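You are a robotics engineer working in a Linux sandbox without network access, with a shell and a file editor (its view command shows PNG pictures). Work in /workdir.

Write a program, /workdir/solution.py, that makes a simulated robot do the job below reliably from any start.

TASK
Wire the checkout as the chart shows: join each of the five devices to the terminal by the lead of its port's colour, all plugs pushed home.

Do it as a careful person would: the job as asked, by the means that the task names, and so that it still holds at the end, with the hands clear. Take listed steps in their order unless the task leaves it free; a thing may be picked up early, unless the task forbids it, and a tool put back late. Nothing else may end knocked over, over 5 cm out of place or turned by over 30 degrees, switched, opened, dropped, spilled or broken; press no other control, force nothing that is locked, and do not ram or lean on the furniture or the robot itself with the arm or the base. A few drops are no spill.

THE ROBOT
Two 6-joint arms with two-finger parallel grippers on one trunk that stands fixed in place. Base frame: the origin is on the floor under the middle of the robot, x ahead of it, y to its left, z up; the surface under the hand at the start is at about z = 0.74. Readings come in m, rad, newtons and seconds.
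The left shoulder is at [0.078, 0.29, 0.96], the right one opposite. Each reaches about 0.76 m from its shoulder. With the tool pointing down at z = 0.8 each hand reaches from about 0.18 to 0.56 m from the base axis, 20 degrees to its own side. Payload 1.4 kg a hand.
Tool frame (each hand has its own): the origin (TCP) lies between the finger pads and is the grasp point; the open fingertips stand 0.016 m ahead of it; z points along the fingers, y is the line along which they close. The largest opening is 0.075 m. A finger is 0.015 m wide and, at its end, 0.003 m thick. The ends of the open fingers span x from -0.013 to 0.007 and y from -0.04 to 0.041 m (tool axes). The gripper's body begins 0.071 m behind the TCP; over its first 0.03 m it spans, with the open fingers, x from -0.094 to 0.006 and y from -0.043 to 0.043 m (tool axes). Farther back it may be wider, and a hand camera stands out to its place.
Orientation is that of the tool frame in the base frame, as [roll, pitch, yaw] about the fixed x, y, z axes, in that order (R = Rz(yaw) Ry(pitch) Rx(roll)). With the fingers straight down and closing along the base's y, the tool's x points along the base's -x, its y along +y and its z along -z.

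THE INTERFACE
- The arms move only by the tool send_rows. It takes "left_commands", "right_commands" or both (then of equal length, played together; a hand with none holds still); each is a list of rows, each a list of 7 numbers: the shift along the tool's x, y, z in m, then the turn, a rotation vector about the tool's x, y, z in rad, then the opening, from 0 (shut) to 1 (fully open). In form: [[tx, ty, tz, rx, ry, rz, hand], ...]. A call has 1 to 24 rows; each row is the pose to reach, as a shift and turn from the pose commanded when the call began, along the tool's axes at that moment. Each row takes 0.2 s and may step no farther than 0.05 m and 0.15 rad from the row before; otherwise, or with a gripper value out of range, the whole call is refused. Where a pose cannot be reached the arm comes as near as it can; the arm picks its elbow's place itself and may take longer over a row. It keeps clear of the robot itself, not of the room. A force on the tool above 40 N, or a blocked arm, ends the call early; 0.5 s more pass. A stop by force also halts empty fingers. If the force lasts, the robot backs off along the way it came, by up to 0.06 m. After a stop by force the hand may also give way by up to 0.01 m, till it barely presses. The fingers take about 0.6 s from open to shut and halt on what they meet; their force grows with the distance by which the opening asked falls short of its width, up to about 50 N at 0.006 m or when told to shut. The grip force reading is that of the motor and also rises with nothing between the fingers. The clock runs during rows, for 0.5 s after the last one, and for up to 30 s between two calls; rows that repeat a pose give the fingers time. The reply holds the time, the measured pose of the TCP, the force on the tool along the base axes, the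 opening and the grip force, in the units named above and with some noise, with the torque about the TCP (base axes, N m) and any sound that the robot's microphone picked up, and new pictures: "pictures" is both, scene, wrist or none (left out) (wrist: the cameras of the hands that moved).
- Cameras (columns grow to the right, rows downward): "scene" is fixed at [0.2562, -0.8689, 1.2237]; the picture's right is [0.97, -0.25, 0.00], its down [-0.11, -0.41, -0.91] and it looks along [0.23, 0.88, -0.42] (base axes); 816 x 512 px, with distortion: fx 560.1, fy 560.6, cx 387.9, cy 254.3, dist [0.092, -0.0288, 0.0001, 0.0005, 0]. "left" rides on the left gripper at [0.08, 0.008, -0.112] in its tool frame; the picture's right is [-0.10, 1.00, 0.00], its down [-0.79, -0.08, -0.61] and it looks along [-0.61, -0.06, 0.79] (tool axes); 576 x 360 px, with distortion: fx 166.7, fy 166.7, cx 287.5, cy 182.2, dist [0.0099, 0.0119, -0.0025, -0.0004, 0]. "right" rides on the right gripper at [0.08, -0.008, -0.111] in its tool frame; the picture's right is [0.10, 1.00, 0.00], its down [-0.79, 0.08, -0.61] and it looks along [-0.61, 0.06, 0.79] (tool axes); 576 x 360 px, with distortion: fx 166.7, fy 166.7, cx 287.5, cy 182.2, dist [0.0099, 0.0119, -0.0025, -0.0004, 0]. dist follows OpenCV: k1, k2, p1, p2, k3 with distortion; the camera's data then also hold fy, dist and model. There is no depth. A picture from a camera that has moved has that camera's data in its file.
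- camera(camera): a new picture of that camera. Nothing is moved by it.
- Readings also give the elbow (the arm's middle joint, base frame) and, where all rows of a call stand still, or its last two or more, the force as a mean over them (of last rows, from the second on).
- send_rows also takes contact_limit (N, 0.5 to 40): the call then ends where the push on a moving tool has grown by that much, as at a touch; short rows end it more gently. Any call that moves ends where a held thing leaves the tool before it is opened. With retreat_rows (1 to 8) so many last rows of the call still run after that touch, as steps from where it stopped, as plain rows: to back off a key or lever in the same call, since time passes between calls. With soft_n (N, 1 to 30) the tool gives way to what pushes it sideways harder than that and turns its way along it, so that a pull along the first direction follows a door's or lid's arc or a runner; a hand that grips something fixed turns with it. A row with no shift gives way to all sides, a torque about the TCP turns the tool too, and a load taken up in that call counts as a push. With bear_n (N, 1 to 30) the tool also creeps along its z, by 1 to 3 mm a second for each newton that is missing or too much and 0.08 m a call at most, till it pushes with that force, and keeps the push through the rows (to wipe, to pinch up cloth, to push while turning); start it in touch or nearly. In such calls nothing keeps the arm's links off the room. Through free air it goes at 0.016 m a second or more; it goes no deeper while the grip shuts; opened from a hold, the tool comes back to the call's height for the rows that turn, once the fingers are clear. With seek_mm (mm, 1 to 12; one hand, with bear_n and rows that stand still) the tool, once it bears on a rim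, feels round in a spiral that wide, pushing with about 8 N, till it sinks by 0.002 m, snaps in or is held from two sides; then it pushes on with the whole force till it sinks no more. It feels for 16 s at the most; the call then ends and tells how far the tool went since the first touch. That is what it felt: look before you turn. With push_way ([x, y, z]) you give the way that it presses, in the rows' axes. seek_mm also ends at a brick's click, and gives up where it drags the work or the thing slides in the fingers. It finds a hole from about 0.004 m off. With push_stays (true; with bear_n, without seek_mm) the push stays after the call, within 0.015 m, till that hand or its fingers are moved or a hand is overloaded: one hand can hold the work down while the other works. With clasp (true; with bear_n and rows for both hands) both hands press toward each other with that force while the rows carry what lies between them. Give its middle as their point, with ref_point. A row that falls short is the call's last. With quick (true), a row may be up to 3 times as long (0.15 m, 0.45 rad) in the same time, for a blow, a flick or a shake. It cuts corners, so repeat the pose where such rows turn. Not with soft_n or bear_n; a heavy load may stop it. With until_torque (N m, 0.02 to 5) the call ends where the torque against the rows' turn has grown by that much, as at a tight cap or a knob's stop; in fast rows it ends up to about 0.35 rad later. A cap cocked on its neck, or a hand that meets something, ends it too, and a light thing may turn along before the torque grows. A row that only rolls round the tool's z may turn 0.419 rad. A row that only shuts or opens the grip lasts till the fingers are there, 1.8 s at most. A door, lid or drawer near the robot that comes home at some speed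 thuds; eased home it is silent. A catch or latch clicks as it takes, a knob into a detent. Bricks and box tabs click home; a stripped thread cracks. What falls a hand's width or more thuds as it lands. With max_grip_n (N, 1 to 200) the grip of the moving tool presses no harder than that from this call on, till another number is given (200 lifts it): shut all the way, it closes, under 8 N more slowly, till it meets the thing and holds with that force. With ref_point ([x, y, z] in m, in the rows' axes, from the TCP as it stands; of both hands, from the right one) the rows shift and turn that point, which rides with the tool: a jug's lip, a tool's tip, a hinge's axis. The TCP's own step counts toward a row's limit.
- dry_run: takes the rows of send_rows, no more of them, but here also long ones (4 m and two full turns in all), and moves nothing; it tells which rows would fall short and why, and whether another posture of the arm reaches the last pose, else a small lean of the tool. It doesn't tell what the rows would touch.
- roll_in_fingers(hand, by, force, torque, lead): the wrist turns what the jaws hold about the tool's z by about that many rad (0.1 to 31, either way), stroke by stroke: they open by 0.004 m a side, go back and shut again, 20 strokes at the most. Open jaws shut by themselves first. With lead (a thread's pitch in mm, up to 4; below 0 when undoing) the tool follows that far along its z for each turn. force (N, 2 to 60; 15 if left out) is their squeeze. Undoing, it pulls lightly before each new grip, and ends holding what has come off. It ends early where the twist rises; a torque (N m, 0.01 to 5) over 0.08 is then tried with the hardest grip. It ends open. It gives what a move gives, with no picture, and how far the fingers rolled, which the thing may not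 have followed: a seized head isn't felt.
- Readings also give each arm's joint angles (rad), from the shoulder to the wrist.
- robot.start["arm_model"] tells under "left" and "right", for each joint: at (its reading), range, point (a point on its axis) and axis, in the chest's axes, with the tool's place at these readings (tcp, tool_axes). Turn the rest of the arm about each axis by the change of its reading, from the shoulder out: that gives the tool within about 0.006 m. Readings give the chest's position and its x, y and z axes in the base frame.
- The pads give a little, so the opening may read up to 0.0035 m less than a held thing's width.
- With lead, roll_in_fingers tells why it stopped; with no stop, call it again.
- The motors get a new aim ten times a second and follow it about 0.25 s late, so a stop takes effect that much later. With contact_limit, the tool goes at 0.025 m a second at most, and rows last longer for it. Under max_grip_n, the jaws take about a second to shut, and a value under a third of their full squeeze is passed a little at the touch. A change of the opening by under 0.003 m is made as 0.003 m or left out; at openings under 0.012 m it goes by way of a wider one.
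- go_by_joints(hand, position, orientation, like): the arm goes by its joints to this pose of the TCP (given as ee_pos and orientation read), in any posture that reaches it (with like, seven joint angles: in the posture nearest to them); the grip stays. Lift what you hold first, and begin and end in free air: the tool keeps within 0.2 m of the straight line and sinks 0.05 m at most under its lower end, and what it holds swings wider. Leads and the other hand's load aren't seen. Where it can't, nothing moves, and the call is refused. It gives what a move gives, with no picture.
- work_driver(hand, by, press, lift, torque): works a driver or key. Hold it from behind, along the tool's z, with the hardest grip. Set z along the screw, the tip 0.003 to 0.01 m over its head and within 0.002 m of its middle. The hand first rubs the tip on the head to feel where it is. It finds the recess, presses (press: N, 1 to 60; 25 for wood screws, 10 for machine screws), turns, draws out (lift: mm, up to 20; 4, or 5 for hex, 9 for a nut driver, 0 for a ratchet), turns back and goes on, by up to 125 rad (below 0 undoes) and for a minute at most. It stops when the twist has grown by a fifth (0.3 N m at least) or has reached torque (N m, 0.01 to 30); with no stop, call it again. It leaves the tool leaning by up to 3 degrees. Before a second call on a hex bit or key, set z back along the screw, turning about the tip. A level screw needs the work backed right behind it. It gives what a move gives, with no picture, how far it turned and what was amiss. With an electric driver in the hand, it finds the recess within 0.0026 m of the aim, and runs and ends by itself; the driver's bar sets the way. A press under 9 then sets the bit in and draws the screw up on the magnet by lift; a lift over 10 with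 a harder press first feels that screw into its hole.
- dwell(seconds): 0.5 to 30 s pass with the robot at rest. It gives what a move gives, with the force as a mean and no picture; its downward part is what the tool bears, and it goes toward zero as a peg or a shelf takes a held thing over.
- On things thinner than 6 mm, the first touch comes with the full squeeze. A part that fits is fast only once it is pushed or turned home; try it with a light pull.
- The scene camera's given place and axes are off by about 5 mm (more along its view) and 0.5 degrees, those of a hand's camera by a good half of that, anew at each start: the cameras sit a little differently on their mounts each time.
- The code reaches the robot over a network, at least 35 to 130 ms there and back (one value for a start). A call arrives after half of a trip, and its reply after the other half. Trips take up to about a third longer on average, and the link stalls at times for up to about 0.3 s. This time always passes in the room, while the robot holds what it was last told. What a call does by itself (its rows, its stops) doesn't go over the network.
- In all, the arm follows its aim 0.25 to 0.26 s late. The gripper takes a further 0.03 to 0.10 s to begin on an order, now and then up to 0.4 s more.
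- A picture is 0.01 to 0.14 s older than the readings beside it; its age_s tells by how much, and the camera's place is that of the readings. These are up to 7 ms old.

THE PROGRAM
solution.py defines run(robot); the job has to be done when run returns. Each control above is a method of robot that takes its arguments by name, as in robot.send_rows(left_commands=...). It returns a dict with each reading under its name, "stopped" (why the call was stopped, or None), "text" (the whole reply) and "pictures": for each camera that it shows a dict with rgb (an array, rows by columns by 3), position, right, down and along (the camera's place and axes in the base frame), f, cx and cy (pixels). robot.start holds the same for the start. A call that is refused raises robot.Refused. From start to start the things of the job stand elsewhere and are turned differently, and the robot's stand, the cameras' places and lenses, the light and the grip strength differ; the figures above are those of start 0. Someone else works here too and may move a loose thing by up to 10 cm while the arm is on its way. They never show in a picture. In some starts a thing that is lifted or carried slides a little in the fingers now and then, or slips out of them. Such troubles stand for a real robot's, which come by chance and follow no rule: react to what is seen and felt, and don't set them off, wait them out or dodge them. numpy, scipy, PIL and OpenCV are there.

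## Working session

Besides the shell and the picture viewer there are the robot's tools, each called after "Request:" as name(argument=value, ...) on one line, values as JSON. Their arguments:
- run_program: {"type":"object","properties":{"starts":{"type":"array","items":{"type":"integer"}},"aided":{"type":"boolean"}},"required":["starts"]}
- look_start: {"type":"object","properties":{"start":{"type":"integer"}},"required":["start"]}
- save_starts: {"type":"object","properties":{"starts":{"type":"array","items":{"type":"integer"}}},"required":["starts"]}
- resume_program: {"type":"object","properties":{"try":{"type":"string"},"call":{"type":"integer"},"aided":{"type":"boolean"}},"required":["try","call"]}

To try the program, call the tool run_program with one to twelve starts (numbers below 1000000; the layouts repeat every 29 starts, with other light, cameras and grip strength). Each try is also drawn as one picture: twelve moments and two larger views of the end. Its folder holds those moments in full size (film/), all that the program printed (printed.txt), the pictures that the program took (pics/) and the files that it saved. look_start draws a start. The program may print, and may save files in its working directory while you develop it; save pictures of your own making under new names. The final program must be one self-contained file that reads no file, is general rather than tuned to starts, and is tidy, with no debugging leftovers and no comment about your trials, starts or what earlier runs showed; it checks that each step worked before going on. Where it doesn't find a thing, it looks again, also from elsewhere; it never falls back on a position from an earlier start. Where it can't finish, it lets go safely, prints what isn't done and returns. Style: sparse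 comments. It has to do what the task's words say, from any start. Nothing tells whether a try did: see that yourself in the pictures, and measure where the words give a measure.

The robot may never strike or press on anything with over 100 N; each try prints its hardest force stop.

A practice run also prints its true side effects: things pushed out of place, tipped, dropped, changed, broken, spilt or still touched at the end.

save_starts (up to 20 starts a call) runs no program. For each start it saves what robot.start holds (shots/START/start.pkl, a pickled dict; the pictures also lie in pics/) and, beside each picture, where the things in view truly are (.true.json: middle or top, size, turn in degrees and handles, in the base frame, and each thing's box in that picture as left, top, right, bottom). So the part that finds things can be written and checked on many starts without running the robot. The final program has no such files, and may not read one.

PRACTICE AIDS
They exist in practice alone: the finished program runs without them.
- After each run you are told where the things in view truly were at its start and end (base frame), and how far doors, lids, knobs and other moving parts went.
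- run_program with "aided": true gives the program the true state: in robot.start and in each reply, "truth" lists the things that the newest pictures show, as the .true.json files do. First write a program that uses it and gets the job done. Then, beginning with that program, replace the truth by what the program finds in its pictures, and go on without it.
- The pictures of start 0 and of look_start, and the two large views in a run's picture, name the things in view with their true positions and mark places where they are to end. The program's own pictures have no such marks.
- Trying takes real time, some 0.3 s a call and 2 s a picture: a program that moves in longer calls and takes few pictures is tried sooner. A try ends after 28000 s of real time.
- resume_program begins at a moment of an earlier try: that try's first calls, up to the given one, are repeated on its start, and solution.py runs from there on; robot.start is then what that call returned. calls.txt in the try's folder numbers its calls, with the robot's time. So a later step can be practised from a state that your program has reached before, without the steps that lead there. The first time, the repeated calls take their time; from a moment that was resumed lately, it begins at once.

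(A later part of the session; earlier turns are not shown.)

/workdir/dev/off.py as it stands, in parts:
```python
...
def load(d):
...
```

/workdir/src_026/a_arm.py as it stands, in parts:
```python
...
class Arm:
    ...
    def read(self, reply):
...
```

View /workdir/runs/026_start16/film.png

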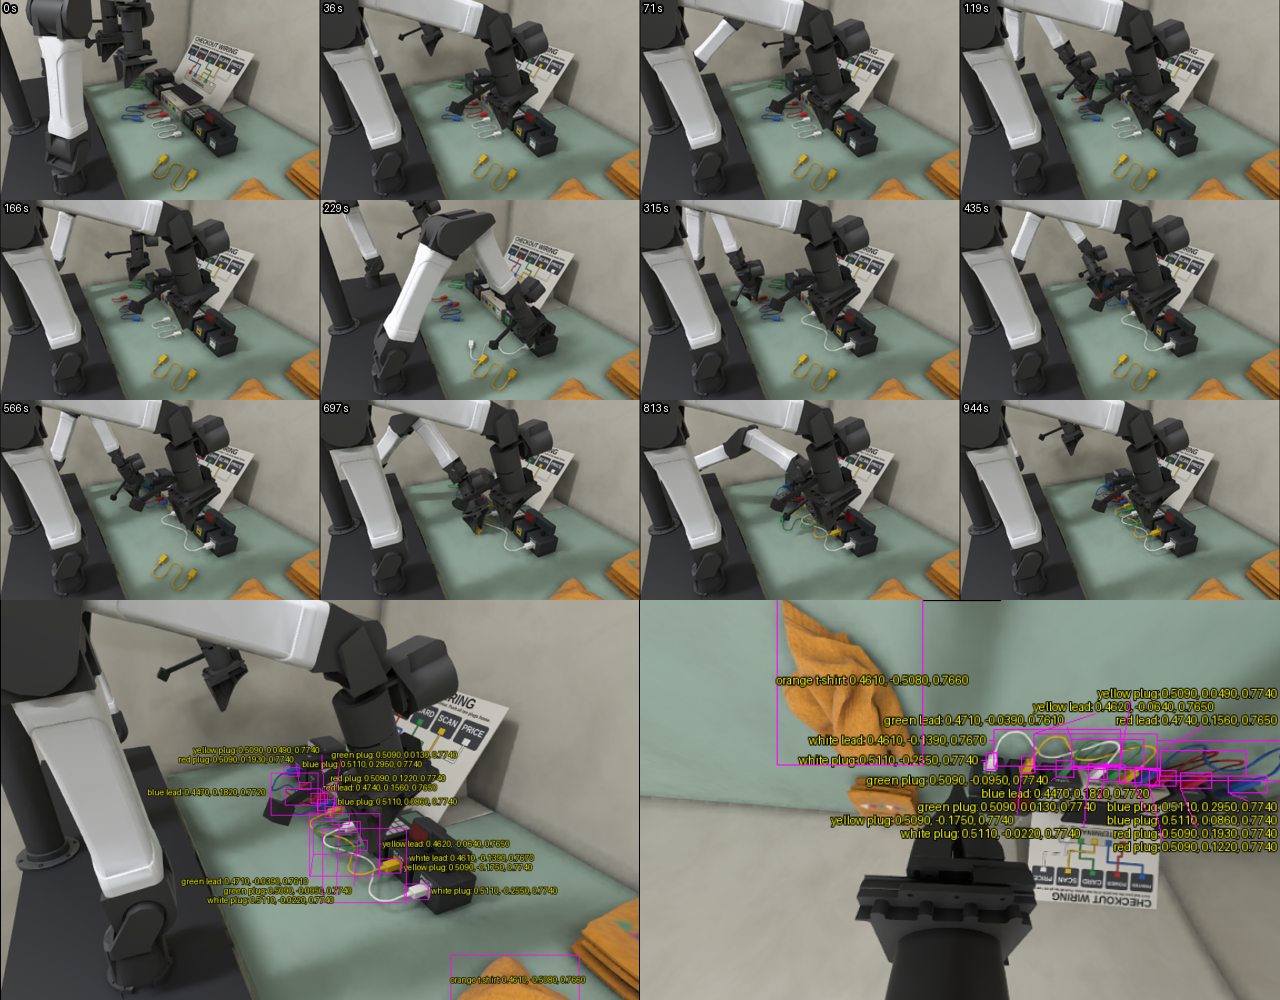

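```bash
cd /workdir; cat dev/c1.py; python3 dev/c1.py 026_start16 84 150 | cut -c1-190
```

```text
# calls: c1.py run from to
exec(open('dev/off.py').read())
row=load('runs/'+sys.argv[1])
for r in row.log[1:]:
    if int(sys.argv[2])<=r['call']<=int(sys.argv[3]) and 'args' in r:
        s='left' if 'left_commands' in r['args'] else 'right'
        rows=r['args'][s+'_commands']
        print(r['call'],s[0],len(rows),np.round(rows[-1],3),'|',np.round(r[s+'_ee_pos'],3),np.round(r[s+'_joint angles'],2),np.round(r[s+'_force']),r[s+'_opening'],(r['stopped'] or '')[:50])
84 l 1 [0. 0. 0. 0. 0. 0. 0.] | [0.367 0.19  0.885] [0.3  0.37 0.   1.76 0.96 1.58 0.34] [-5.  3. -0.] 0.0 
85 l 7 [ 0.009 -0.014  0.033 -0.069 -0.573 -0.317  0.427] | [0.36  0.172 0.85 ] [0.52 0.09 0.   2.33 0.29 1.99 0.79] [ 5. -2. -1.] 0.032 
86 l 1 [ 0.009  0.004  0.015  0.003 -0.031 -0.006  0.427] | [0.363 0.174 0.838] [0.52 0.1  0.   2.4  0.16 2.   0.79] [ 2. -2.  3.] 0.032 
87 l 1 [0.    0.    0.    0.    0.    0.    0.427] | [0.363 0.174 0.837] [0.52 0.1  0.   2.4  0.16 2.   0.79] [0. 0. 3.] 0.032 
88 l 2 [ 0.027  0.005  0.033 -0.041  0.012 -0.019  0.427] | [0.36  0.176 0.796] [0.53 0.24 0.   2.43 0.03 2.03 0.83] [0. 1. 4.] 0.032 
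89 l 1 [0.    0.    0.    0.    0.    0.    0.427] | [0.36  0.177 0.796] [0.53 0.24 0.   2.44 0.03 2.03 0.83] [0. 0. 3.] 0.032 
90 l 1 [ 0.005 -0.     0.008 -0.003  0.    -0.015  0.427] | [0.359 0.176 0.785] [ 0.53  0.29  0.    2.44 -0.02  2.03  0.85] [-2.  1.  3.] 0.032 
91 l 1 [ 0.003 -0.001  0.005  0.002 -0.001 -0.003  0.427] | [0.359 0.176 0.779] [ 0.53  0.31  0.    2.44 -0.04  2.03  0.85] [-2.  2.  3.] 0.032 
92 l 1 [ 0.003 -0.     0.005  0.003 -0.003 -0.003  0.427] | [0.362 0.175 0.775] [ 0.53  0.33  0.    2.45 -0.09  2.04  0.85] [-0.  0.  6.] 0.032 
93 l 1 [ 0.005  0.002  0.004 -0.004  0.009  0.004  0.427] | [0.363 0.176 0.774] [ 0.53  0.33  0.    2.46 -0.1   2.04  0.85] [-2.  1. 10.] 0.0319 
94 l 1 [ 0.006  0.002  0.005 -0.005  0.011  0.005  0.427] | [0.363 0.176 0.773] [ 0.53  0.34  0.    2.46 -0.1   2.05  0.85] [-5.  1. 15.] 0.0317 
95 l 1 [ 0.006  0.001  0.004 -0.001  0.017  0.005  0.427] | [0.364 0.175 0.772] [ 0.53  0.34  0.    2.46 -0.11  2.05  0.84] [-10.   3.  24.] 0.0316 
96 l 3 [-0.021 -0.006 -0.013  0.018 -0.052 -0.011  0.36 ] | [0.366 0.174 0.775] [ 0.53  0.34  0.    2.45 -0.11  2.05  0.84] [-1. -2.  1.] 0.0266 
97 l 4 [-0.018 -0.002 -0.024  0.    -0.    -0.     0.36 ] | [0.361 0.178 0.797] [0.53 0.25 0.   2.43 0.03 2.05 0.84] [-1.  0. -3.] 0.0266 
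98 l 2 [-0.03  -0.006 -0.036  0.017 -0.013 -0.011  0.36 ] | [0.365 0.176 0.846] [0.53 0.1  0.   2.36 0.22 2.05 0.84] [ 0.  0. -4.] 0.0266 
99 l 7 [-0.028 -0.    -0.019  0.073  0.623  0.366  0.   ] | [0.376 0.179 0.883] [0.32 0.42 0.   1.7  0.97 1.58 0.37] [-6.  2. -1.] 0.0 
100 l 1 [0. 0. 0. 0. 0. 0. 0.] | [0.376 0.179 0.884] [0.32 0.42 0.   1.7  0.97 1.58 0.37] [-5.  1. -2.] 0.0 
101 l 7 [-0.003 -0.015  0.032 -0.095 -0.57  -0.367  0.427] | [0.382 0.164 0.849] [0.52 0.19 0.   2.21 0.34 2.01 0.84] [ 2. -1.  1.] 0.032 
102 l 1 [ 0.011 -0.002  0.013  0.009 -0.032 -0.015  0.427] | [0.385 0.159 0.838] [0.54 0.21 0.   2.26 0.22 2.04 0.87] [1. 1. 2.] 0.032 
103 l 1 [0.    0.    0.    0.    0.    0.    0.427] | [0.385 0.159 0.838] [0.54 0.21 0.   2.26 0.22 2.04 0.87] [2. 0. 3.] 0.032 
104 l 2 [0.028 0.007 0.033 0.001 0.019 0.029 0.427] | [0.38  0.162 0.795] [0.54 0.32 0.   2.34 0.04 2.04 0.85] [ 0. -0.  3.] 0.032 
105 l 1 [0.    0.    0.    0.    0.    0.    0.427] | [0.38  0.162 0.795] [0.54 0.32 0.   2.34 0.04 2.04 0.85] [ 0. -0.  2.] 0.032 
106 l 1 [ 0.004  0.001  0.007 -0.011  0.009 -0.009  0.427] | [0.375 0.166 0.782] [0.54 0.36 0.   2.34 0.03 2.04 0.85] [-3.  2.  1.] 0.032 
107 l 1 [-0.001 -0.003  0.005  0.006 -0.007 -0.021  0.427] | [0.379 0.165 0.779] [0.53 0.37 0.   2.34 0.   2.04 0.86] [-3.  1.  2.] 0.032 
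108 l 1 [ 0.002 -0.001  0.006  0.    -0.001 -0.011  0.427] | [0.382 0.164 0.776] [ 0.53  0.39  0.    2.33 -0.01  2.04  0.87] [-5.  3.  3.] 0.032 
109 l 1 [ 0.004  0.001  0.005  0.002 -0.    -0.004  0.427] | [0.382 0.164 0.775] [ 0.53  0.4   0.    2.33 -0.01  2.04  0.87] [-4. -0. 10.] 0.0321 
110 l 1 [ 0.005  0.001  0.006  0.003 -0.    -0.003  0.427] | [0.383 0.164 0.774] [ 0.53  0.4   0.    2.34 -0.02  2.05  0.87] [-7.  0. 19.] 0.0322 
111 l 1 [ 0.005  0.001  0.005  0.002  0.006 -0.002  0.427] | [0.383 0.164 0.773] [ 0.54  0.41  0.    2.34 -0.04  2.06  0.87] [-9. -0. 24.] 0.0322 
112 l 1 [ 0.005  0.001  0.004  0.005  0.016 -0.003  0.427] | [0.384 0.163 0.772] [ 0.54  0.41  0.    2.34 -0.04  2.07  0.86] [-11.  -1.  28.] 0.0323 
113 l 3 [-0.019 -0.001 -0.02  -0.025 -0.049  0.037  0.36 ] | [0.385 0.165 0.775] [ 0.55  0.4   0.    2.34 -0.04  2.09  0.86] [-1.  1.  2.] 0.0274 
114 l 4 [-0.018 -0.001 -0.024  0.    -0.    -0.     0.36 ] | [0.381 0.166 0.797] [0.54 0.32 0.   2.32 0.07 2.07 0.86] [-1. -1. -3.] 0.0273 
115 l 2 [-0.031 -0.003 -0.037 -0.001 -0.015 -0.005  0.36 ] | [0.384 0.167 0.843] [0.54 0.19 0.   2.26 0.26 2.07 0.85] [-1.  0. -4.] 0.0273 
116 l 1 [-0.006 -0.    -0.008  0.    -0.    -0.     0.   ] | [0.384 0.167 0.853] [0.53 0.17 0.   2.24 0.29 2.07 0.85] [-0. -0. -2.] 0.0 
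117 l 8 [-0.023 -0.003 -0.016  0.097  0.628  0.372  0.   ] | [0.394 0.165 0.888] [0.34 0.5  0.   1.56 1.05 1.58 0.39] [-8.  2. -1.] 0.0 
118 l 1 [0. 0. 0. 0. 0. 0. 0.] | [0.395 0.165 0.888] [0.34 0.5  0.   1.55 1.05 1.59 0.39] [-6.  2. -2.] 0.0 
119 l 7 [ 0.031  0.014  0.035 -0.042 -0.58  -0.25   0.427] | [0.367 0.18  0.848] [0.48 0.09 0.   2.34 0.24 1.95 0.69] [ 4. -2. -0.] 0.032 
120 l 1 [ 0.011 -0.002  0.012  0.006 -0.028 -0.01   0.427] | [0.367 0.176 0.839] [0.5  0.1  0.   2.4  0.13 1.97 0.71] [1. 1. 3.] 0.032 
121 l 1 [0.    0.    0.    0.    0.    0.    0.427] | [0.367 0.176 0.839] [0.5  0.1  0.   2.4  0.13 1.97 0.71] [-0.  1.  2.] 0.032 
122 l 2 [ 0.028  0.004  0.035 -0.016  0.016  0.003  0.427] | [0.364 0.179 0.796] [ 0.5   0.24  0.    2.46 -0.05  1.98  0.71] [ 0. -0.  3.] 0.032 
123 l 1 [0.    0.    0.    0.    0.    0.    0.427] | [0.364 0.179 0.796] [ 0.5   0.24  0.    2.46 -0.05  1.98  0.71] [0. 0. 2.] 0.032 
124 l 1 [ 0.005 -0.001  0.008 -0.007  0.003 -0.011  0.427] | [0.363 0.178 0.785] [ 0.5   0.28  0.    2.46 -0.08  1.98  0.73] [0. 0. 2.] 0.032 
125 l 1 [ 0.002 -0.001  0.006  0.002 -0.003 -0.004  0.427] | [0.364 0.178 0.778] [ 0.5   0.31  0.    2.46 -0.1   1.98  0.73] [-1.  2.  2.] 0.032 
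126 l 1 [ 0.002 -0.     0.004  0.004 -0.006 -0.002  0.427] | [0.367 0.176 0.774] [ 0.51  0.33  0.    2.46 -0.14  1.99  0.74] [-2.  3.  4.] 0.032 
127 l 1 [0.004 0.002 0.003 0.002 0.005 0.002 0.427] | [0.369 0.175 0.774] [ 0.51  0.34  0.    2.47 -0.16  1.99  0.74] [-0.  0.  6.] 0.032 
128 l 1 [ 0.006  0.003  0.004 -0.003  0.013  0.005  0.427] | [0.37  0.176 0.772] [ 0.5   0.34  0.    2.47 -0.17  1.99  0.74] [-4.  1. 13.] 0.0318 
129 l 1 [ 0.006  0.003  0.003 -0.006  0.015  0.006  0.427] | [0.37  0.176 0.772] [ 0.5   0.34  0.    2.48 -0.18  1.99  0.73] [-7.  4. 17.] 0.0318 
130 l 3 [-0.019 -0.007 -0.009  0.018 -0.049 -0.019  0.36 ] | [0.372 0.175 0.774] [ 0.5   0.34  0.    2.47 -0.19  1.99  0.73] [-2. -0.  1.] 0.0268 
131 l 4 [-0.018 -0.002 -0.024  0.    -0.    -0.     0.36 ] | [0.367 0.178 0.796] [ 0.5   0.24  0.    2.46 -0.06  1.99  0.73] [-0.  0. -3.] 0.0268 
132 l 2 [-0.031 -0.006 -0.037  0.011 -0.012 -0.007  0.36 ] | [0.37  0.176 0.843] [0.5  0.1  0.   2.38 0.16 1.99 0.73] [-3.  3. -4.] 0.0268 
133 l 7 [-0.031  0.    -0.022  0.041  0.618  0.283  0.   ] | [0.381 0.181 0.886] [0.31 0.42 0.   1.68 0.98 1.58 0.36] [-2. -1. -0.] 0.0 
134 l 1 [0. 0. 0. 0. 0. 0. 0.] | [0.382 0.181 0.886] [0.31 0.43 0.   1.68 0.98 1.58 0.36] [-5.  1. -1.] 0.0 
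135 l 4 [ 0.057 -0.121  0.005  0.008  0.035  0.004  0.   ] | [0.332 0.058 0.881] [0.65 0.5  0.   1.59 1.02 1.57 0.68] [-6.  5. -2.] 0.0 
136 l 1 [0. 0. 0. 0. 0. 0. 0.] | [0.332 0.058 0.881] [0.65 0.5  0.   1.59 1.02 1.57 0.68] [-6.  2. -1.] 0.0 
137 l 8 [ 0.017  0.005  0.028  0.197 -0.573  0.545  0.427] | [0.316 0.063 0.852] [0.77 0.09 0.   2.35 0.1  1.67 0.23] [ 5. -4. -1.] 0.032 
138 l 2 [ 0.037  0.001  0.053 -0.003 -0.028  0.018  0.427] | [0.316 0.055 0.795] [ 0.79  0.28  0.    2.46 -0.24  1.69  0.23] [0. 0. 4.] 0.032 
139 l 1 [ 0.012  0.005  0.01  -0.009  0.019  0.002  0.427] | [0.313 0.061 0.777] [ 0.79  0.34  0.    2.48 -0.29  1.7   0.22] [-1.  1.  4.] 0.032 
140 l 1 [ 0.003  0.002  0.006  0.001  0.    -0.005  0.427] | [0.316 0.062 0.77 ] [ 0.78  0.37  0.    2.48 -0.33  1.7   0.21] [ 0. -3.  1.] 0.032 
141 l 1 [ 0.003  0.     0.005  0.002  0.002 -0.008  0.427] | [0.316 0.064 0.763] [ 0.78  0.39  0.    2.48 -0.35  1.69  0.21] [ 0. -0.  2.] 0.032 
142 l 1 [ 0.001 -0.001  0.004  0.004 -0.002 -0.005  0.427] | [0.315 0.064 0.762] [ 0.78  0.4   0.    2.48 -0.36  1.69  0.21] [-3.  2.  8.] 0.0319 
143 l 1 [ 0.002 -0.001  0.005  0.001 -0.004 -0.004  0.427] | [0.315 0.064 0.762] [ 0.78  0.4   0.    2.48 -0.36  1.69  0.21] [-6.  5. 15.] 0.0318 
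144 l 1 [ 0.002 -0.001  0.004  0.002 -0.004 -0.003  0.427] | [0.315 0.064 0.761] [ 0.78  0.4   0.    2.48 -0.36  1.69  0.22] [-10.   9.  24.] 0.0318 
145 l 1 [ 0.001 -0.001  0.004  0.002 -0.004 -0.003  0.427] | [0.315 0.064 0.76 ] [ 0.78  0.4   0.    2.48 -0.36  1.69  0.22] [-14.  12.  30.] 0.0317 
146 l 1 [ 0.001 -0.001  0.004 -0.    -0.003 -0.002  0.427] | [0.315 0.064 0.762] [ 0.78  0.39  0.    2.48 -0.36  1.69  0.21] [-1.  0.  6.] 0.032 stopped in row 1 (left hand): the force on th
147 l 3 [0.   0.   0.   0.   0.   0.   0.36] | [0.315 0.064 0.762] [ 0.77  0.39  0.    2.48 -0.36  1.68  0.21] [-1.  2.  4.] 0.027 
148 l 4 [-0.017 -0.001 -0.024  0.    -0.    -0.     0.36 ] | [0.312 0.068 0.783] [ 0.77  0.3   0.    2.48 -0.23  1.68  0.21] [ 0.  0. -3.] 0.027 
149 l 2 [-0.032 -0.003 -0.038  0.003 -0.019 -0.001  0.36 ] | [0.315 0.063 0.83 ] [ 0.78  0.14  0.    2.41 -0.02  1.68  0.21] [ 0.  1. -3.] 0.027 
150 l 2 [-0.031 -0.002 -0.043  0.    -0.     0.     0.36 ] | [0.311 0.063 0.884] [ 0.79 -0.01  0.    2.31  0.22  1.7   0.22] [ 0. -0. -3.] 0.027 
```

```bash
cd /workdir; cat dev/off.py dev/t6.py dev/v1.py; sed -n '/^5[0-9] /,/^100 /p' runs/026_start16/notes.txt | cut -c1-200 | head -40; ls runs/026_start16/pics | head -80 | tr '\n' ' '
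```

```text
import sys,pickle,time,glob
for f in ('a_arm','b_view','c_plug','d_job','e_plan'): exec(open(f'src/{f}.py').read())
np.set_printoptions(precision=4,suppress=True,linewidth=170)
class Rb:
    def __init__(s,st): s.start=st
def resid(row):
    o={0.0:[],LABEL:[]}
    for v in row.views:
        for i,h,px,sp in v.marks: o[h].append(px-v.project(row.middle(i)+h*UP))
    return {k:(len(x),np.median(np.abs(x),0)*1.48,np.std(x,0)) for k,x in o.items() if x}
def replay(d):
    L=pickle.load(open(d+'/log.pkl','rb')); rb=Rb(L[0])
    A=[Arm(rb,'left'),Arm(rb,'right')]; row=Row(A); n={'left':0,'right':0}
    for r in L[2:]:
        for a in A: a.read(r)
        for a in A:
            if a.name in r.get('pictures',{}):
                v=View(a,r['pictures'][a.name]); v.reply=r
                if not row.ports: row.begin(v); continue
                n[a.name]+=1
                if row.register(v,n[a.name]<5) and n[a.name]<12: row.discover(v)
    print(row.prune(),resid(row)); row.adjust(); row.truth=L[0].get('truth')
    return row

def load(d):
    D=pickle.load(open(d+'/log.pkl','rb')); rb=Rb(D['log'][0]); A=[Arm(rb,'left'),Arm(rb,'right')]
    for a,x in zip(A,D['arms']): a.__dict__.update(x)
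    row=Row(A); row.yaw,row.distance,row.places=D['row']
    for x in D['ports']: p=Port(''); p.__dict__.update(x); row.ports.append(p)
    for x in D['views']:
        v=View.__new__(View); v.__dict__.update(x); v.arm=A[x['side']=='right']; v.rgb=v.rgb.astype(np.float32)/(0.7 if v.rgb.dtype==np.uint8 else 1); v.marks=[(row.ports[m[0]],*m[1:]) for m in x['marks']]; row.views.append(v)
    row.log=D['log']; row.by={getattr(v,'call',0):v for v in row.views}
    return row
def top(v,row,s0=-0.5,s1=0.45,d1=0.33,z=TABLE+0.008,cell=0.001):
    s,d=np.meshgrid(np.arange(s1,s0,-cell),np.arange(-0.04,d1,cell))
    P=row.point(s[...,None],d[...,None],z); im=v.sample(P)*np.where(v.sees(P),1,0.4)[...,None]
    return np.clip(im[...,::-1]*1.2,0,255).astype(np.uint8).copy(), (lambda p:(int((s1-row.spot(p)[0])/cell),int((row.spot(p)[1]+0.04)/cell)))
# plug truth through calls: t6.py run colour from to
import pickle,sys,numpy as np
D=pickle.load(open('runs/'+sys.argv[1]+'/log.pkl','rb'))
for r in D['log'][1:]:
    if int(sys.argv[3])<=r['call']<=int(sys.argv[4]) and 'args' in r:
        s='left' if 'left_commands' in r['args'] else 'right'
        print(r['call'],s[0],np.round(r[s+'_ee_pos'],3),r[s+'_opening'],[(t['centre'],t['yaw']+90,t['tilt']) for t in r.get('truth',[]) if t['name']==sys.argv[2]+' plug'])
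exec(open('dev/off.py').read())
row=load(sys.argv[1]); ims=[]
for p in row.ports: p.filled=False
for c in map(int,sys.argv[2:]):
    v=row.by[c]; im,f=top(v,row); t=time.time()
    for col in COLOURS:
        for p in find_plugs(v,row,col):
            cv2.arrowedLine(im,f(p.middle),f(p.tip),(255,0,255),1); cv2.putText(im,'%.2f'%p.score,f(p.middle-0.02*row.along),0,0.4,(255,255,255))
    print(time.time()-t); cv2.putText(im,str(c),(5,15),0,0.5,(0,255,255)); ims.append(im)
if len(ims)%2: ims.append(ims[0]*0)
cv2.imwrite('tmp/a.png',np.vstack([np.hstack(ims[i:i+2]) for i in range(0,len(ims),2)]))
51 look left 12 [-0.3  0.1  0.2  0.1  0.6  0.5]
51 plugs r:(29 47 -3),(136 38 -4) b:(134 112 -35),(44 171 -34) g:(343 41 -39) y:(-317 125 27),(-222 178 31) w:(-16 53 -4)
53 look left 8 [-0.1 -0.  -0.1 -0.1  0.4  0.9]
53 plugs r:(136 38 -6),(29 47 -3) b:(138 118 -32),(44 171 -34) g:(343 41 -39) y:(-317 125 27),(-222 178 31) w:(-16 53 -4)
55 look left 12 [-0.2 -0.  -0.1 -0.1 -0.2  0.8]
55 plugs r:(136 39 -6),(29 47 -3) b:(134 111 -34),(44 171 -34) g:(343 41 -39) y:(-317 126 27),(-222 178 31) w:(-16 54 -4)
57 look left 9 [-0.2  0.1  0.1  0.   0.5  0.5]
57 plugs r:(136 39 -6),(29 47 -3) b:(134 111 -34),(44 171 -34) g:(343 41 -39) y:(-317 126 27),(-222 178 31) w:(-16 53 -4)
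57 ==== shift red [135.7  38.5] -6 left 0.6  -> (array([261.8, 160. ]), 0) t 82.6
60 look left 18 [-0.1  0.  -0.3 -0.5  1.  -0.4]
62 look left 13 [-0.1 -0.2 -0.7 -0.7  1.6 -0.6]
62 low [0.4794 0.1337 0.7491] -4.9 0.97
70 look left 11 [ 0.1  0.  -0.5 -0.4  2.   0.1]
70 shut [ 0.1 -0.3 -0.9] 0.0171 lift 0.0
70 hold moved [ 0.5  0.4 -0. ] [0.  0.  0.1] tip [ 0.5  0.5 -0. ] score 0.87 from tcp [ 9.4  0.4 -9.3] pitch -0.0
70 route [[0.135, 0.045, -0.081], [0.262, 0.16, -0.002]]
84 look left 11 [-0.1  0.1 -0.2 -0.5  1.1  1.3]
84 plugs r:(262 158 2),(171 137 23) b:(184 155 19),(44 171 -34) g:(342 41 -39) y:(-316 125 27),(-222 178 31) w:(-16 54 -6)
84 ==== shift blue [183.9 155.4] 19 left 0.6  -> (array([261.8,  96. ]), 0) t 112.1
87 look left 11 [ 0.  -0.3 -0.2 -0.3 -0.6  0.1]
89 look left 9 [-0.1 -0.2 -0.1 -0.2  0.4  0.3]
89 low [0.3626 0.1838 0.7491] 21.5 0.77
95 trouble the fingers did not get round the blue plug
98 TROUBLE the fingers did not get round the blue plug
100 look left 12 [ 0.2  0.  -0.1 -0.1  1.2  0.5]
000_left.json 000_left.png 000_right.json 000_right.png 000_scene.json 000_scene.png 003_left.json 003_left.png 006_left.json 006_left.png 008_left.json 008_left.png 012_left.json 012_left.png 016_right.json 016_right.png 018_right.json 018_right.png 022_right.json 022_right.png 024_right.json 024_right.png 027_right.json 027_right.png 029_right.json 029_right.png 034_left.json 034_left.png 036_left.json 036_left.png 040_left.json 040_left.png 043_left.json 043_left.png 046_left.json 046_left.png 050_right.json 050_right.png 052_right.json 052_right.png 056_left.json 056_left.png 058_left.json 058_left.png 061_left.json 061_left.png 063_left.json 063_left.png 066_left.json 066_left.png 068_left.json 068_left.png 070_left.json 070_left.png 074_left.json 074_left.png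 077_left.json 077_left.png 086_left.json 086_left.png 102_left.json 102_left.png 106_left.json 106_left.png 108_left.json 108_left.png 121_left.json 121_left.png 125_left.json 125_left.png 127_left.json 127_left.png 142_left.json 142_left.png 145_left.json 145_left.png 147_left.json 147_left.png 160_left.json 160_left.png 
```

```bash
cd /workdir; cat > dev/sh.py <<'E'
# show views by call: sh.py run calls...
exec(open('dev/off.py').read())
row=load('runs/'+sys.argv[1]); ims=[]
for c in map(int,sys.argv[2:]):
    v=row.by[c]; im=np.clip(v.rgb[...,::-1]*1.1,0,255).astype(np.uint8).copy()
    cv2.putText(im,str(c),(5,15),0,0.5,(0,255,255)); ims.append(im)
if len(ims)%2: ims.append(ims[0]*0)
cv2.imwrite('tmp/a.png',np.vstack([np.hstack(ims[i:i+2]) for i in range(0,len(ims),2)]))
E
python3 dev/sh.py 026_start16 84 89 105 136; python3 dev/t6.py 026_start16 blue 88 97 | cut -c1-200;  python3 dev/t6.py 026_start16 red 104 113 | cut -c1-200
```

```text
88 l [0.36  0.176 0.796] 0.032 [([0.371, 0.183, 0.748], 18.0, 90), ([0.355, 0.041, 0.748], -34.0, 90)]
89 l [0.36  0.177 0.796] 0.032 [([0.371, 0.183, 0.748], 18.0, 90), ([0.355, 0.041, 0.748], -34.0, 90)]
90 l [0.359 0.176 0.785] 0.032 [([0.371, 0.183, 0.748], 18.0, 90), ([0.355, 0.041, 0.748], -34.0, 90)]
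91 l [0.359 0.176 0.779] 0.032 [([0.371, 0.183, 0.748], 18.0, 90), ([0.355, 0.041, 0.748], -34.0, 90)]
92 l [0.362 0.175 0.775] 0.032 [([0.372, 0.182, 0.748], 18.0, 90), ([0.355, 0.041, 0.748], -34.0, 90)]
93 l [0.363 0.176 0.774] 0.0319 [([0.372, 0.182, 0.748], 18.0, 90), ([0.355, 0.041, 0.748], -34.0, 90)]
94 l [0.363 0.176 0.773] 0.0317 [([0.372, 0.182, 0.748], 18.0, 90), ([0.355, 0.041, 0.748], -34.0, 90)]
95 l [0.364 0.175 0.772] 0.0316 [([0.372, 0.182, 0.748], 18.0, 90), ([0.355, 0.041, 0.748], -34.0, 90)]
96 l [0.366 0.174 0.775] 0.0266 [([0.373, 0.182, 0.748], 18.0, 90), ([0.355, 0.041, 0.748], -34.0, 90)]
97 l [0.361 0.178 0.797] 0.0266 [([0.373, 0.182, 0.748], 18.0, 90), ([0.355, 0.041, 0.748], -34.0, 90)]
104 l [0.38  0.162 0.795] 0.032 [([0.366, 0.26, 0.748], 1.0, 90), ([0.39, 0.169, 0.748], 22.0, 89)]
105 l [0.38  0.162 0.795] 0.032 [([0.366, 0.26, 0.748], 1.0, 90), ([0.39, 0.169, 0.748], 22.0, 89)]
106 l [0.375 0.166 0.782] 0.032 [([0.366, 0.26, 0.748], 1.0, 90), ([0.39, 0.169, 0.748], 22.0, 89)]
107 l [0.379 0.165 0.779] 0.032 [([0.366, 0.26, 0.748], 1.0, 90), ([0.39, 0.169, 0.748], 22.0, 89)]
108 l [0.382 0.164 0.776] 0.032 [([0.366, 0.26, 0.748], 1.0, 90), ([0.391, 0.168, 0.748], 23.0, 88)]
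109 l [0.382 0.164 0.775] 0.0321 [([0.366, 0.26, 0.748], 1.0, 90), ([0.391, 0.168, 0.748], 22.0, 88)]
110 l [0.383 0.164 0.774] 0.0322 [([0.366, 0.26, 0.748], 1.0, 90), ([0.391, 0.168, 0.749], 22.0, 88)]
111 l [0.383 0.164 0.773] 0.0322 [([0.366, 0.26, 0.748], 1.0, 90), ([0.391, 0.168, 0.749], 22.0, 88)]
112 l [0.384 0.163 0.772] 0.0323 [([0.366, 0.26, 0.748], 1.0, 90), ([0.392, 0.168, 0.749], 22.0, 88)]
113 l [0.385 0.165 0.775] 0.0274 [([0.366, 0.26, 0.748], 1.0, 90), ([0.393, 0.167, 0.748], 21.0, 88)]
```

View /workdir/tmp/a.png

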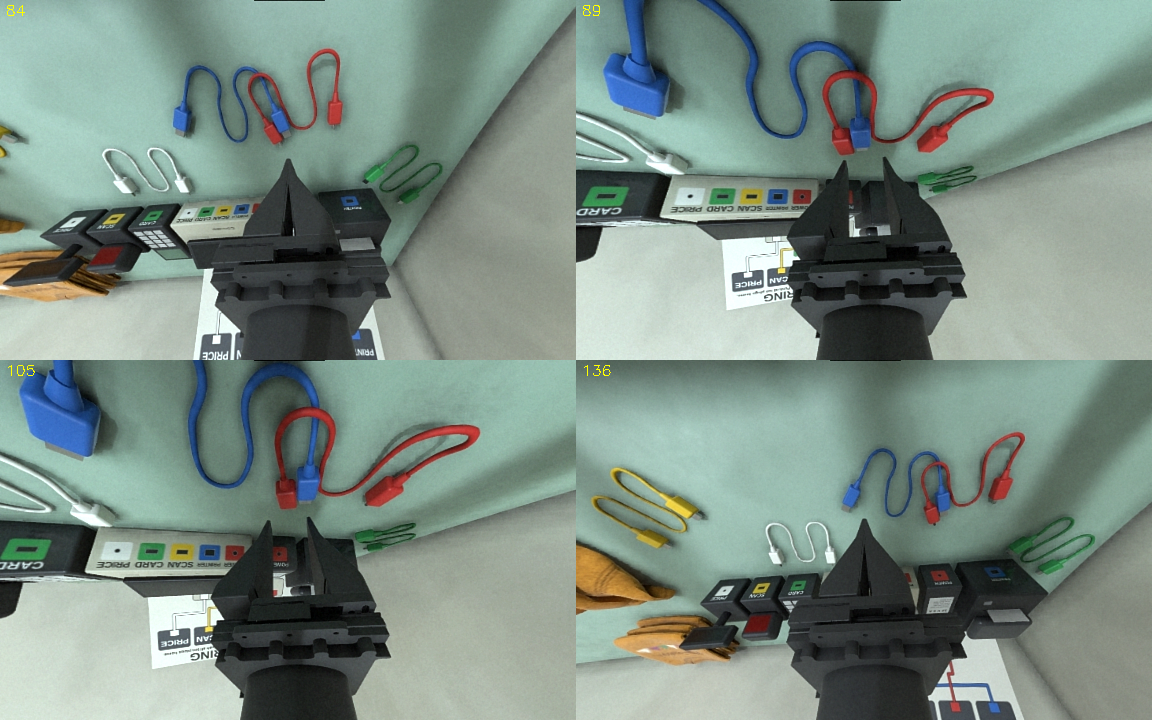

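```bash
cd /workdir; python3 dev/c1.py 026_start16 350 392 | cut -c1-170; python3 dev/sh.py 026_start16 350 356 366 375; awk '$1>=350 && $1<=392' runs/026_start16/notes.txt | cut -c1-200 | grep -v look
```

```text
350 l 1 [0. 0. 0. 0. 0. 0. 0.] | [0.495 0.338 0.881] [-0.08  0.86  0.    0.98  1.26  1.57 -0.05] [-8. -2. -1.] 0.0 
351 l 13 [ 0.058 -0.088  0.026  0.381 -0.507  1.17   0.427] | [0.439 0.25  0.847] [-0.01  0.4   0.    1.92  0.59  1.01 -1.1 ] [4. 1. 1.] 0.032 
352 l 1 [ 0.006 -0.001  0.014 -0.014 -0.013  0.031  0.427] | [0.443 0.248 0.838] [-0.01  0.4   0.    1.97  0.5   1.01 -1.12] [3. 1. 2.] 0.032 
353 l 1 [0.    0.    0.    0.    0.    0.    0.427] | [0.443 0.248 0.838] [-0.01  0.4   0.    1.97  0.5   1.01 -1.12] [1. 0. 2.] 0.032 
354 l 2 [ 0.026 -0.006  0.036 -0.01   0.005 -0.039  0.427] | [0.44  0.243 0.797] [ 0.    0.48  0.    2.06  0.3   1.01 -1.08] [0. 0. 2.] 0.032 
355 l 1 [0.    0.    0.    0.    0.    0.    0.427] | [0.439 0.242 0.796] [ 0.01  0.48  0.    2.06  0.3   1.01 -1.08] [-0.  1.  2.] 0.032 
356 l 1 [ 0.009  0.001  0.006  0.005  0.012 -0.018  0.427] | [0.436 0.243 0.783] [ 0.    0.51  0.    2.06  0.29  1.01 -1.07] [-4.  0.  0.] 0.032 
357 l 1 [ 0.005  0.004  0.003 -0.011  0.004 -0.006  0.427] | [0.437 0.246 0.777] [ 0.    0.53  0.    2.06  0.27  1.02 -1.07] [-6. -1.  2.] 0.032 
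358 l 1 [ 0.004  0.003  0.003 -0.008 -0.003 -0.     0.427] | [0.44  0.249 0.772] [-0.01  0.55  0.    2.06  0.25  1.02 -1.07] [-1. -1.  4.] 0.032 
359 l 1 [ 0.002 -0.001  0.004  0.003 -0.002  0.003  0.427] | [0.442 0.249 0.771] [-0.01  0.56  0.    2.06  0.23  1.02 -1.07] [-0.  0.  2.] 0.032 
360 l 1 [ 0.003 -0.003  0.004  0.01  -0.001  0.001  0.427] | [0.441 0.25  0.764] [-0.01  0.57  0.    2.06  0.22  1.02 -1.07] [-0. -0.  2.] 0.032 
361 l 3 [-0.002  0.    -0.003 -0.005 -0.001 -0.006  0.   ] | [0.44  0.249 0.764] [-0.01  0.57  0.    2.06  0.22  1.02 -1.07] [ 2. -1. -0.] 0.0171 
362 l 1 [0. 0. 0. 0. 0. 0. 0.] | [0.44  0.249 0.764] [-0.01  0.57  0.    2.06  0.22  1.02 -1.07] [ 2. -0. -0.] 0.0171 
363 l 5 [ 0.032  0.002 -0.025 -0.001  0.003  0.001  0.   ] | [0.43  0.282 0.763] [-0.11  0.56  0.    2.1   0.26  0.99 -1.18] [ 4. -2. -0.] 0.0171 
364 l 3 [-0.03  -0.    -0.043  0.005  0.012 -0.004  0.   ] | [0.425 0.284 0.811] [-0.11  0.42  0.    2.06  0.44  1.   -1.19] [-3. -2. -2.] 0.0171 
365 l 20 [-0.118 -0.021  0.072 -0.662 -0.046 -0.977  0.   ] | [0.457 0.18  0.82 ] [0.37 0.42 0.   2.07 0.1  1.86 0.35] [-4.  8. -1.] 0.0171 
366 l 1 [0. 0. 0. 0. 0. 0. 0.] | [0.457 0.176 0.82 ] [0.38 0.42 0.   2.06 0.1  1.86 0.36] [-4.  6. -1.] 0.0171 
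367 l 3 [ 0.002  0.005  0.002  0.049 -0.111 -0.051  0.   ] | [0.457 0.171 0.813] [ 0.38  0.4   0.    2.2  -0.12  1.83  0.38] [ 6. -1. -3.] 0.0171 
368 l 5 [ 0.069  0.005 -0.064  0.022  0.005  0.022  0.   ] | [0.387 0.184 0.827] [ 0.48  0.13  0.    2.54 -0.25  1.97  0.44] [10.  5. -4.] 0.0171 
369 l 5 [ 0.04   0.005  0.017 -0.013  0.052  0.017  0.   ] | [0.376 0.178 0.798] [ 0.51  0.23  0.    2.6  -0.4   1.97  0.46] [3. 6. 3.] 0.0171 
370 l 2 [-0.032  0.017  0.002 -0.094 -0.113 -0.019  0.   ] | [0.378 0.182 0.8  ] [ 0.51  0.23  0.    2.6  -0.4   2.    0.46] [ 2.  2. -1.] 0.0171 
371 l 3 [-0.003  0.004  0.001 -0.023 -0.015 -0.003  0.36 ] | [0.377 0.182 0.799] [ 0.51  0.23  0.    2.6  -0.4   2.    0.46] [-0.  1. -1.] 0.0271 
372 l 4 [-0.022 -0.    -0.02   0.    -0.    -0.     0.36 ] | [0.375 0.183 0.824] [ 0.51  0.12  0.    2.57 -0.24  2.    0.46] [ 0.  0. -4.] 0.0271 
373 l 2 [-0.034 -0.001 -0.03   0.003 -0.011 -0.006  0.36 ] | [0.375 0.183 0.868] [ 0.51 -0.04  0.    2.5  -0.03  2.    0.46] [ 0.  2. -4.] 0.0271 
374 l 8 [-0.022  0.05   0.008  0.04   0.773  0.068  0.   ] | [0.393 0.232 0.886] [0.17 0.42 0.   1.69 0.97 1.56 0.21] [-8.  1. -2.] 0.0 
375 l 1 [0. 0. 0. 0. 0. 0. 0.] | [0.393 0.232 0.886] [0.17 0.42 0.   1.69 0.98 1.56 0.21] [-4.  0. -0.] 0.0 
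376 l 7 [-0.014 -0.034  0.035 -0.107 -0.566 -0.354  0.427] | [0.411 0.2   0.85 ] [0.38 0.21 0.   2.18 0.28 1.95 0.69] [ 3. -1.  1.] 0.032 
377 l 1 [ 0.012 -0.002  0.014  0.015 -0.028 -0.011  0.427] | [0.412 0.196 0.838] [0.39 0.22 0.   2.26 0.14 1.97 0.7 ] [1. 0. 3.] 0.032 
378 l 1 [0.    0.    0.    0.    0.    0.    0.427] | [0.412 0.196 0.838] [0.39 0.22 0.   2.26 0.14 1.97 0.7 ] [-1.  1.  3.] 0.032 
379 l 2 [0.024 0.008 0.036 0.084 0.026 0.147 0.427] | [0.415 0.2   0.795] [ 0.35  0.34  0.    2.33 -0.09  1.87  0.52] [ 2. -1.  1.] 0.032 
380 l 1 [0.    0.    0.    0.    0.    0.    0.427] | [0.415 0.2   0.795] [ 0.35  0.34  0.    2.33 -0.09  1.87  0.51] [-0. -1.  2.] 0.032 
381 l 1 [ 0.005  0.003  0.007 -0.005  0.003 -0.01   0.427] | [0.412 0.202 0.786] [ 0.35  0.36  0.    2.35 -0.13  1.87  0.52] [ 1. -1.  3.] 0.032 
382 l 1 [ 0.003  0.     0.007 -0.004  0.003 -0.006  0.427] | [0.411 0.204 0.777] [ 0.35  0.39  0.    2.35 -0.15  1.87  0.52] [-0.  0.  4.] 0.032 
383 l 1 [ 0.    -0.001  0.005  0.002 -0.008 -0.007  0.427] | [0.412 0.204 0.772] [ 0.35  0.42  0.    2.35 -0.18  1.87  0.52] [ 1. -2.  1.] 0.032 
384 l 1 [ 0.001 -0.001  0.003  0.001 -0.005 -0.004  0.427] | [0.413 0.203 0.769] [ 0.35  0.43  0.    2.35 -0.19  1.87  0.53] [-2. -0.  3.] 0.032 
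385 l 1 [ 0.001 -0.     0.003  0.001 -0.004  0.002  0.427] | [0.414 0.203 0.766] [ 0.35  0.44  0.    2.35 -0.2   1.87  0.52] [-3.  0.  1.] 0.032 
386 l 3 [ 0.004  0.    -0.002  0.001  0.015  0.003  0.   ] | [0.423 0.202 0.776] [ 0.35  0.42  0.    2.35 -0.22  1.89  0.53] [-1.  1.  3.] 0.0168 stopped in row 3 (left h
387 l 3 [0.   0.   0.   0.   0.   0.   0.36] | [0.422 0.203 0.775] [ 0.35  0.42  0.    2.35 -0.21  1.89  0.53] [-2.  0.  1.] 0.0268 
388 l 4 [-0.018 -0.002 -0.023  0.    -0.    -0.     0.36 ] | [0.414 0.206 0.794] [ 0.35  0.34  0.    2.33 -0.08  1.89  0.53] [-2.  1. -3.] 0.0268 
389 l 2 [-0.035 -0.006 -0.037  0.017 -0.027 -0.01   0.36 ] | [0.421 0.202 0.844] [0.35 0.2  0.   2.27 0.08 1.89 0.53] [-0.  1. -5.] 0.0268 
390 l 7 [-0.009  0.006 -0.037  0.03   0.633  0.229  0.   ] | [0.408 0.204 0.888] [0.23 0.5  0.   1.56 1.03 1.57 0.28] [-8.  2. -2.] 0.0 
391 l 1 [0. 0. 0. 0. 0. 0. 0.] | [0.408 0.204 0.888] [0.23 0.5  0.   1.56 1.03 1.57 0.28] [-5.  1. -1.] 0.0 
392 l 7 [-0.008  0.005  0.036 -0.112 -0.572 -0.415  0.427] | [0.417 0.211 0.848] [0.34 0.23 0.   2.17 0.28 1.96 0.72] [ 5. -1.  0.] 0.032 
350 plugs r:(250 23 -105),(240 80 -70) b: g:(343 41 -39) y:(-315 124 30),(-221 176 29) w:
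350 ==== wire red [240.   80.1] -70 left 0.6  -> 123.8 t 426.2
355 low [0.4382 0.2374 0.7491] -67.9 0.36
362 shut [0.8 0.8 0.2] 0.0171 lift 0.003
362 hold moved [-0.5  0.5 -0. ] [-0.  0.  0.] tip [-0.5  0.5 -0. ] score 0.13 from tcp [  8.9   0.5 -13.4] pitch -0.0
362 covered
363 route [[0.273, 0.089, -1.184], [0.154, 0.055, -0.006]]
366 check moved [0.1 0.  0.2] [ 0. -0. -0.] tip [0.1 0.  0.2] score 0.07 from tcp [  9.1   0.5 -13.3] pitch -0.8
366 slid moved [4.1 3.6 1.4] [-0.4  5.2 -0.9] tip [ 4.   3.2 -0.8] score 0.47 from tcp [ 14.1   4.3 -10.8] pitch -6.1
366 trouble the red plug is askew in the fingers
366 route [[0.189, 0.054, 0.033], [0.182, 0.144, -0.006]]
373 TROUBLE the left arm fell short
375 plugs r:(205 106 21),(261 87 -35) b: g:(343 41 -39) y:(-314 124 30),(-221 176 29) w:
375 ==== wire red [204.6 105.8] 21 left 0.6  -> 123.8 t 459.6
380 low [0.4167 0.2053 0.7491] 11.9 0.48
386   STOPPED stopped in row 3 (left hand): the force on the tool passed its limit a
386 trouble the left arm was stopped: stopped in row 3 (left hand): the force on the tool passed its limit at 40 N (the readings are from after the stop); the commanded pose is now the measured one
389 TROUBLE the left arm was stopped: stopped in row 3 (left hand): the force on the tool passed its limit at 40 N (the readings are from after the stop); the commanded pose is now the measured one
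391 plugs r:(216 97 25),(265 79 -23) b: g:(343 41 -39) y:(-314 124 30),(-221 176 29) w:
391 ==== wire red [215.7  96.9] 25 left 0.6  -> 123.8 t 478.1Traceback (most recent call last):
  File "/workdir/dev/sh.py", line 5, in <module>
    v=row.by[c]; im=np.clip(v.rgb[...,::-1]*1.1,0,255).astype(np.uint8).copy()
      ~~~~~~^^^
KeyError: 356
```

```bash
cd /workdir; python3 dev/sh.py 026_start16 350 355 362 366 375 380; python3 dev/t6.py 026_start16 red 361 389 | cut -c1-150 | awk 'NR%2==1'
```

```text
361 l [0.44  0.249 0.764] 0.0171 [([0.512, 0.269, 0.748], -76.0, 90), ([0.447, 0.236, 0.756], -68.0, 62)]
363 l [0.43  0.282 0.763] 0.0171 [([0.512, 0.286, 0.748], -86.0, 90), ([0.437, 0.268, 0.754], -68.0, 63)]
365 l [0.457 0.18  0.82 ] 0.0171 [([0.504, 0.265, 0.748], -34.0, 90), ([0.471, 0.187, 0.809], 2.0, 62)]
367 l [0.457 0.171 0.813] 0.0171 [([0.503, 0.263, 0.748], -29.0, 90), ([0.471, 0.177, 0.802], 2.0, 67)]
369 l [0.376 0.178 0.798] 0.0171 [([0.437, 0.258, 0.748], -39.0, 90), ([0.393, 0.186, 0.79], 3.0, 73)]
371 l [0.377 0.182 0.799] 0.0271 [([0.438, 0.259, 0.748], -35.0, 90), ([0.416, 0.203, 0.755], 17.0, 80)]
373 l [0.375 0.183 0.868] 0.0271 [([0.438, 0.259, 0.748], -35.0, 90), ([0.416, 0.203, 0.755], 17.0, 80)]
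375 l [0.393 0.232 0.886] 0.0 [([0.438, 0.259, 0.748], -35.0, 90), ([0.416, 0.203, 0.755], 17.0, 80)]
377 l [0.412 0.196 0.838] 0.032 [([0.438, 0.259, 0.748], -35.0, 90), ([0.416, 0.203, 0.755], 17.0, 80)]
379 l [0.415 0.2   0.795] 0.032 [([0.438, 0.26, 0.748], -35.0, 90), ([0.416, 0.203, 0.755], 16.0, 80)]
381 l [0.412 0.202 0.786] 0.032 [([0.438, 0.261, 0.748], -33.0, 90), ([0.414, 0.205, 0.754], 17.0, 81)]
383 l [0.412 0.204 0.772] 0.032 [([0.438, 0.263, 0.748], -31.0, 90), ([0.413, 0.21, 0.752], 19.0, 85)]
385 l [0.414 0.203 0.766] 0.032 [([0.439, 0.264, 0.748], -29.0, 90), ([0.415, 0.209, 0.752], 20.0, 86)]
387 l [0.422 0.203 0.775] 0.0268 [([0.446, 0.264, 0.748], -24.0, 90), ([0.427, 0.209, 0.751], 19.0, 88)]
389 l [0.421 0.202 0.844] 0.0268 [([0.446, 0.264, 0.748], -24.0, 90), ([0.427, 0.213, 0.751], 24.0, 87)]
```

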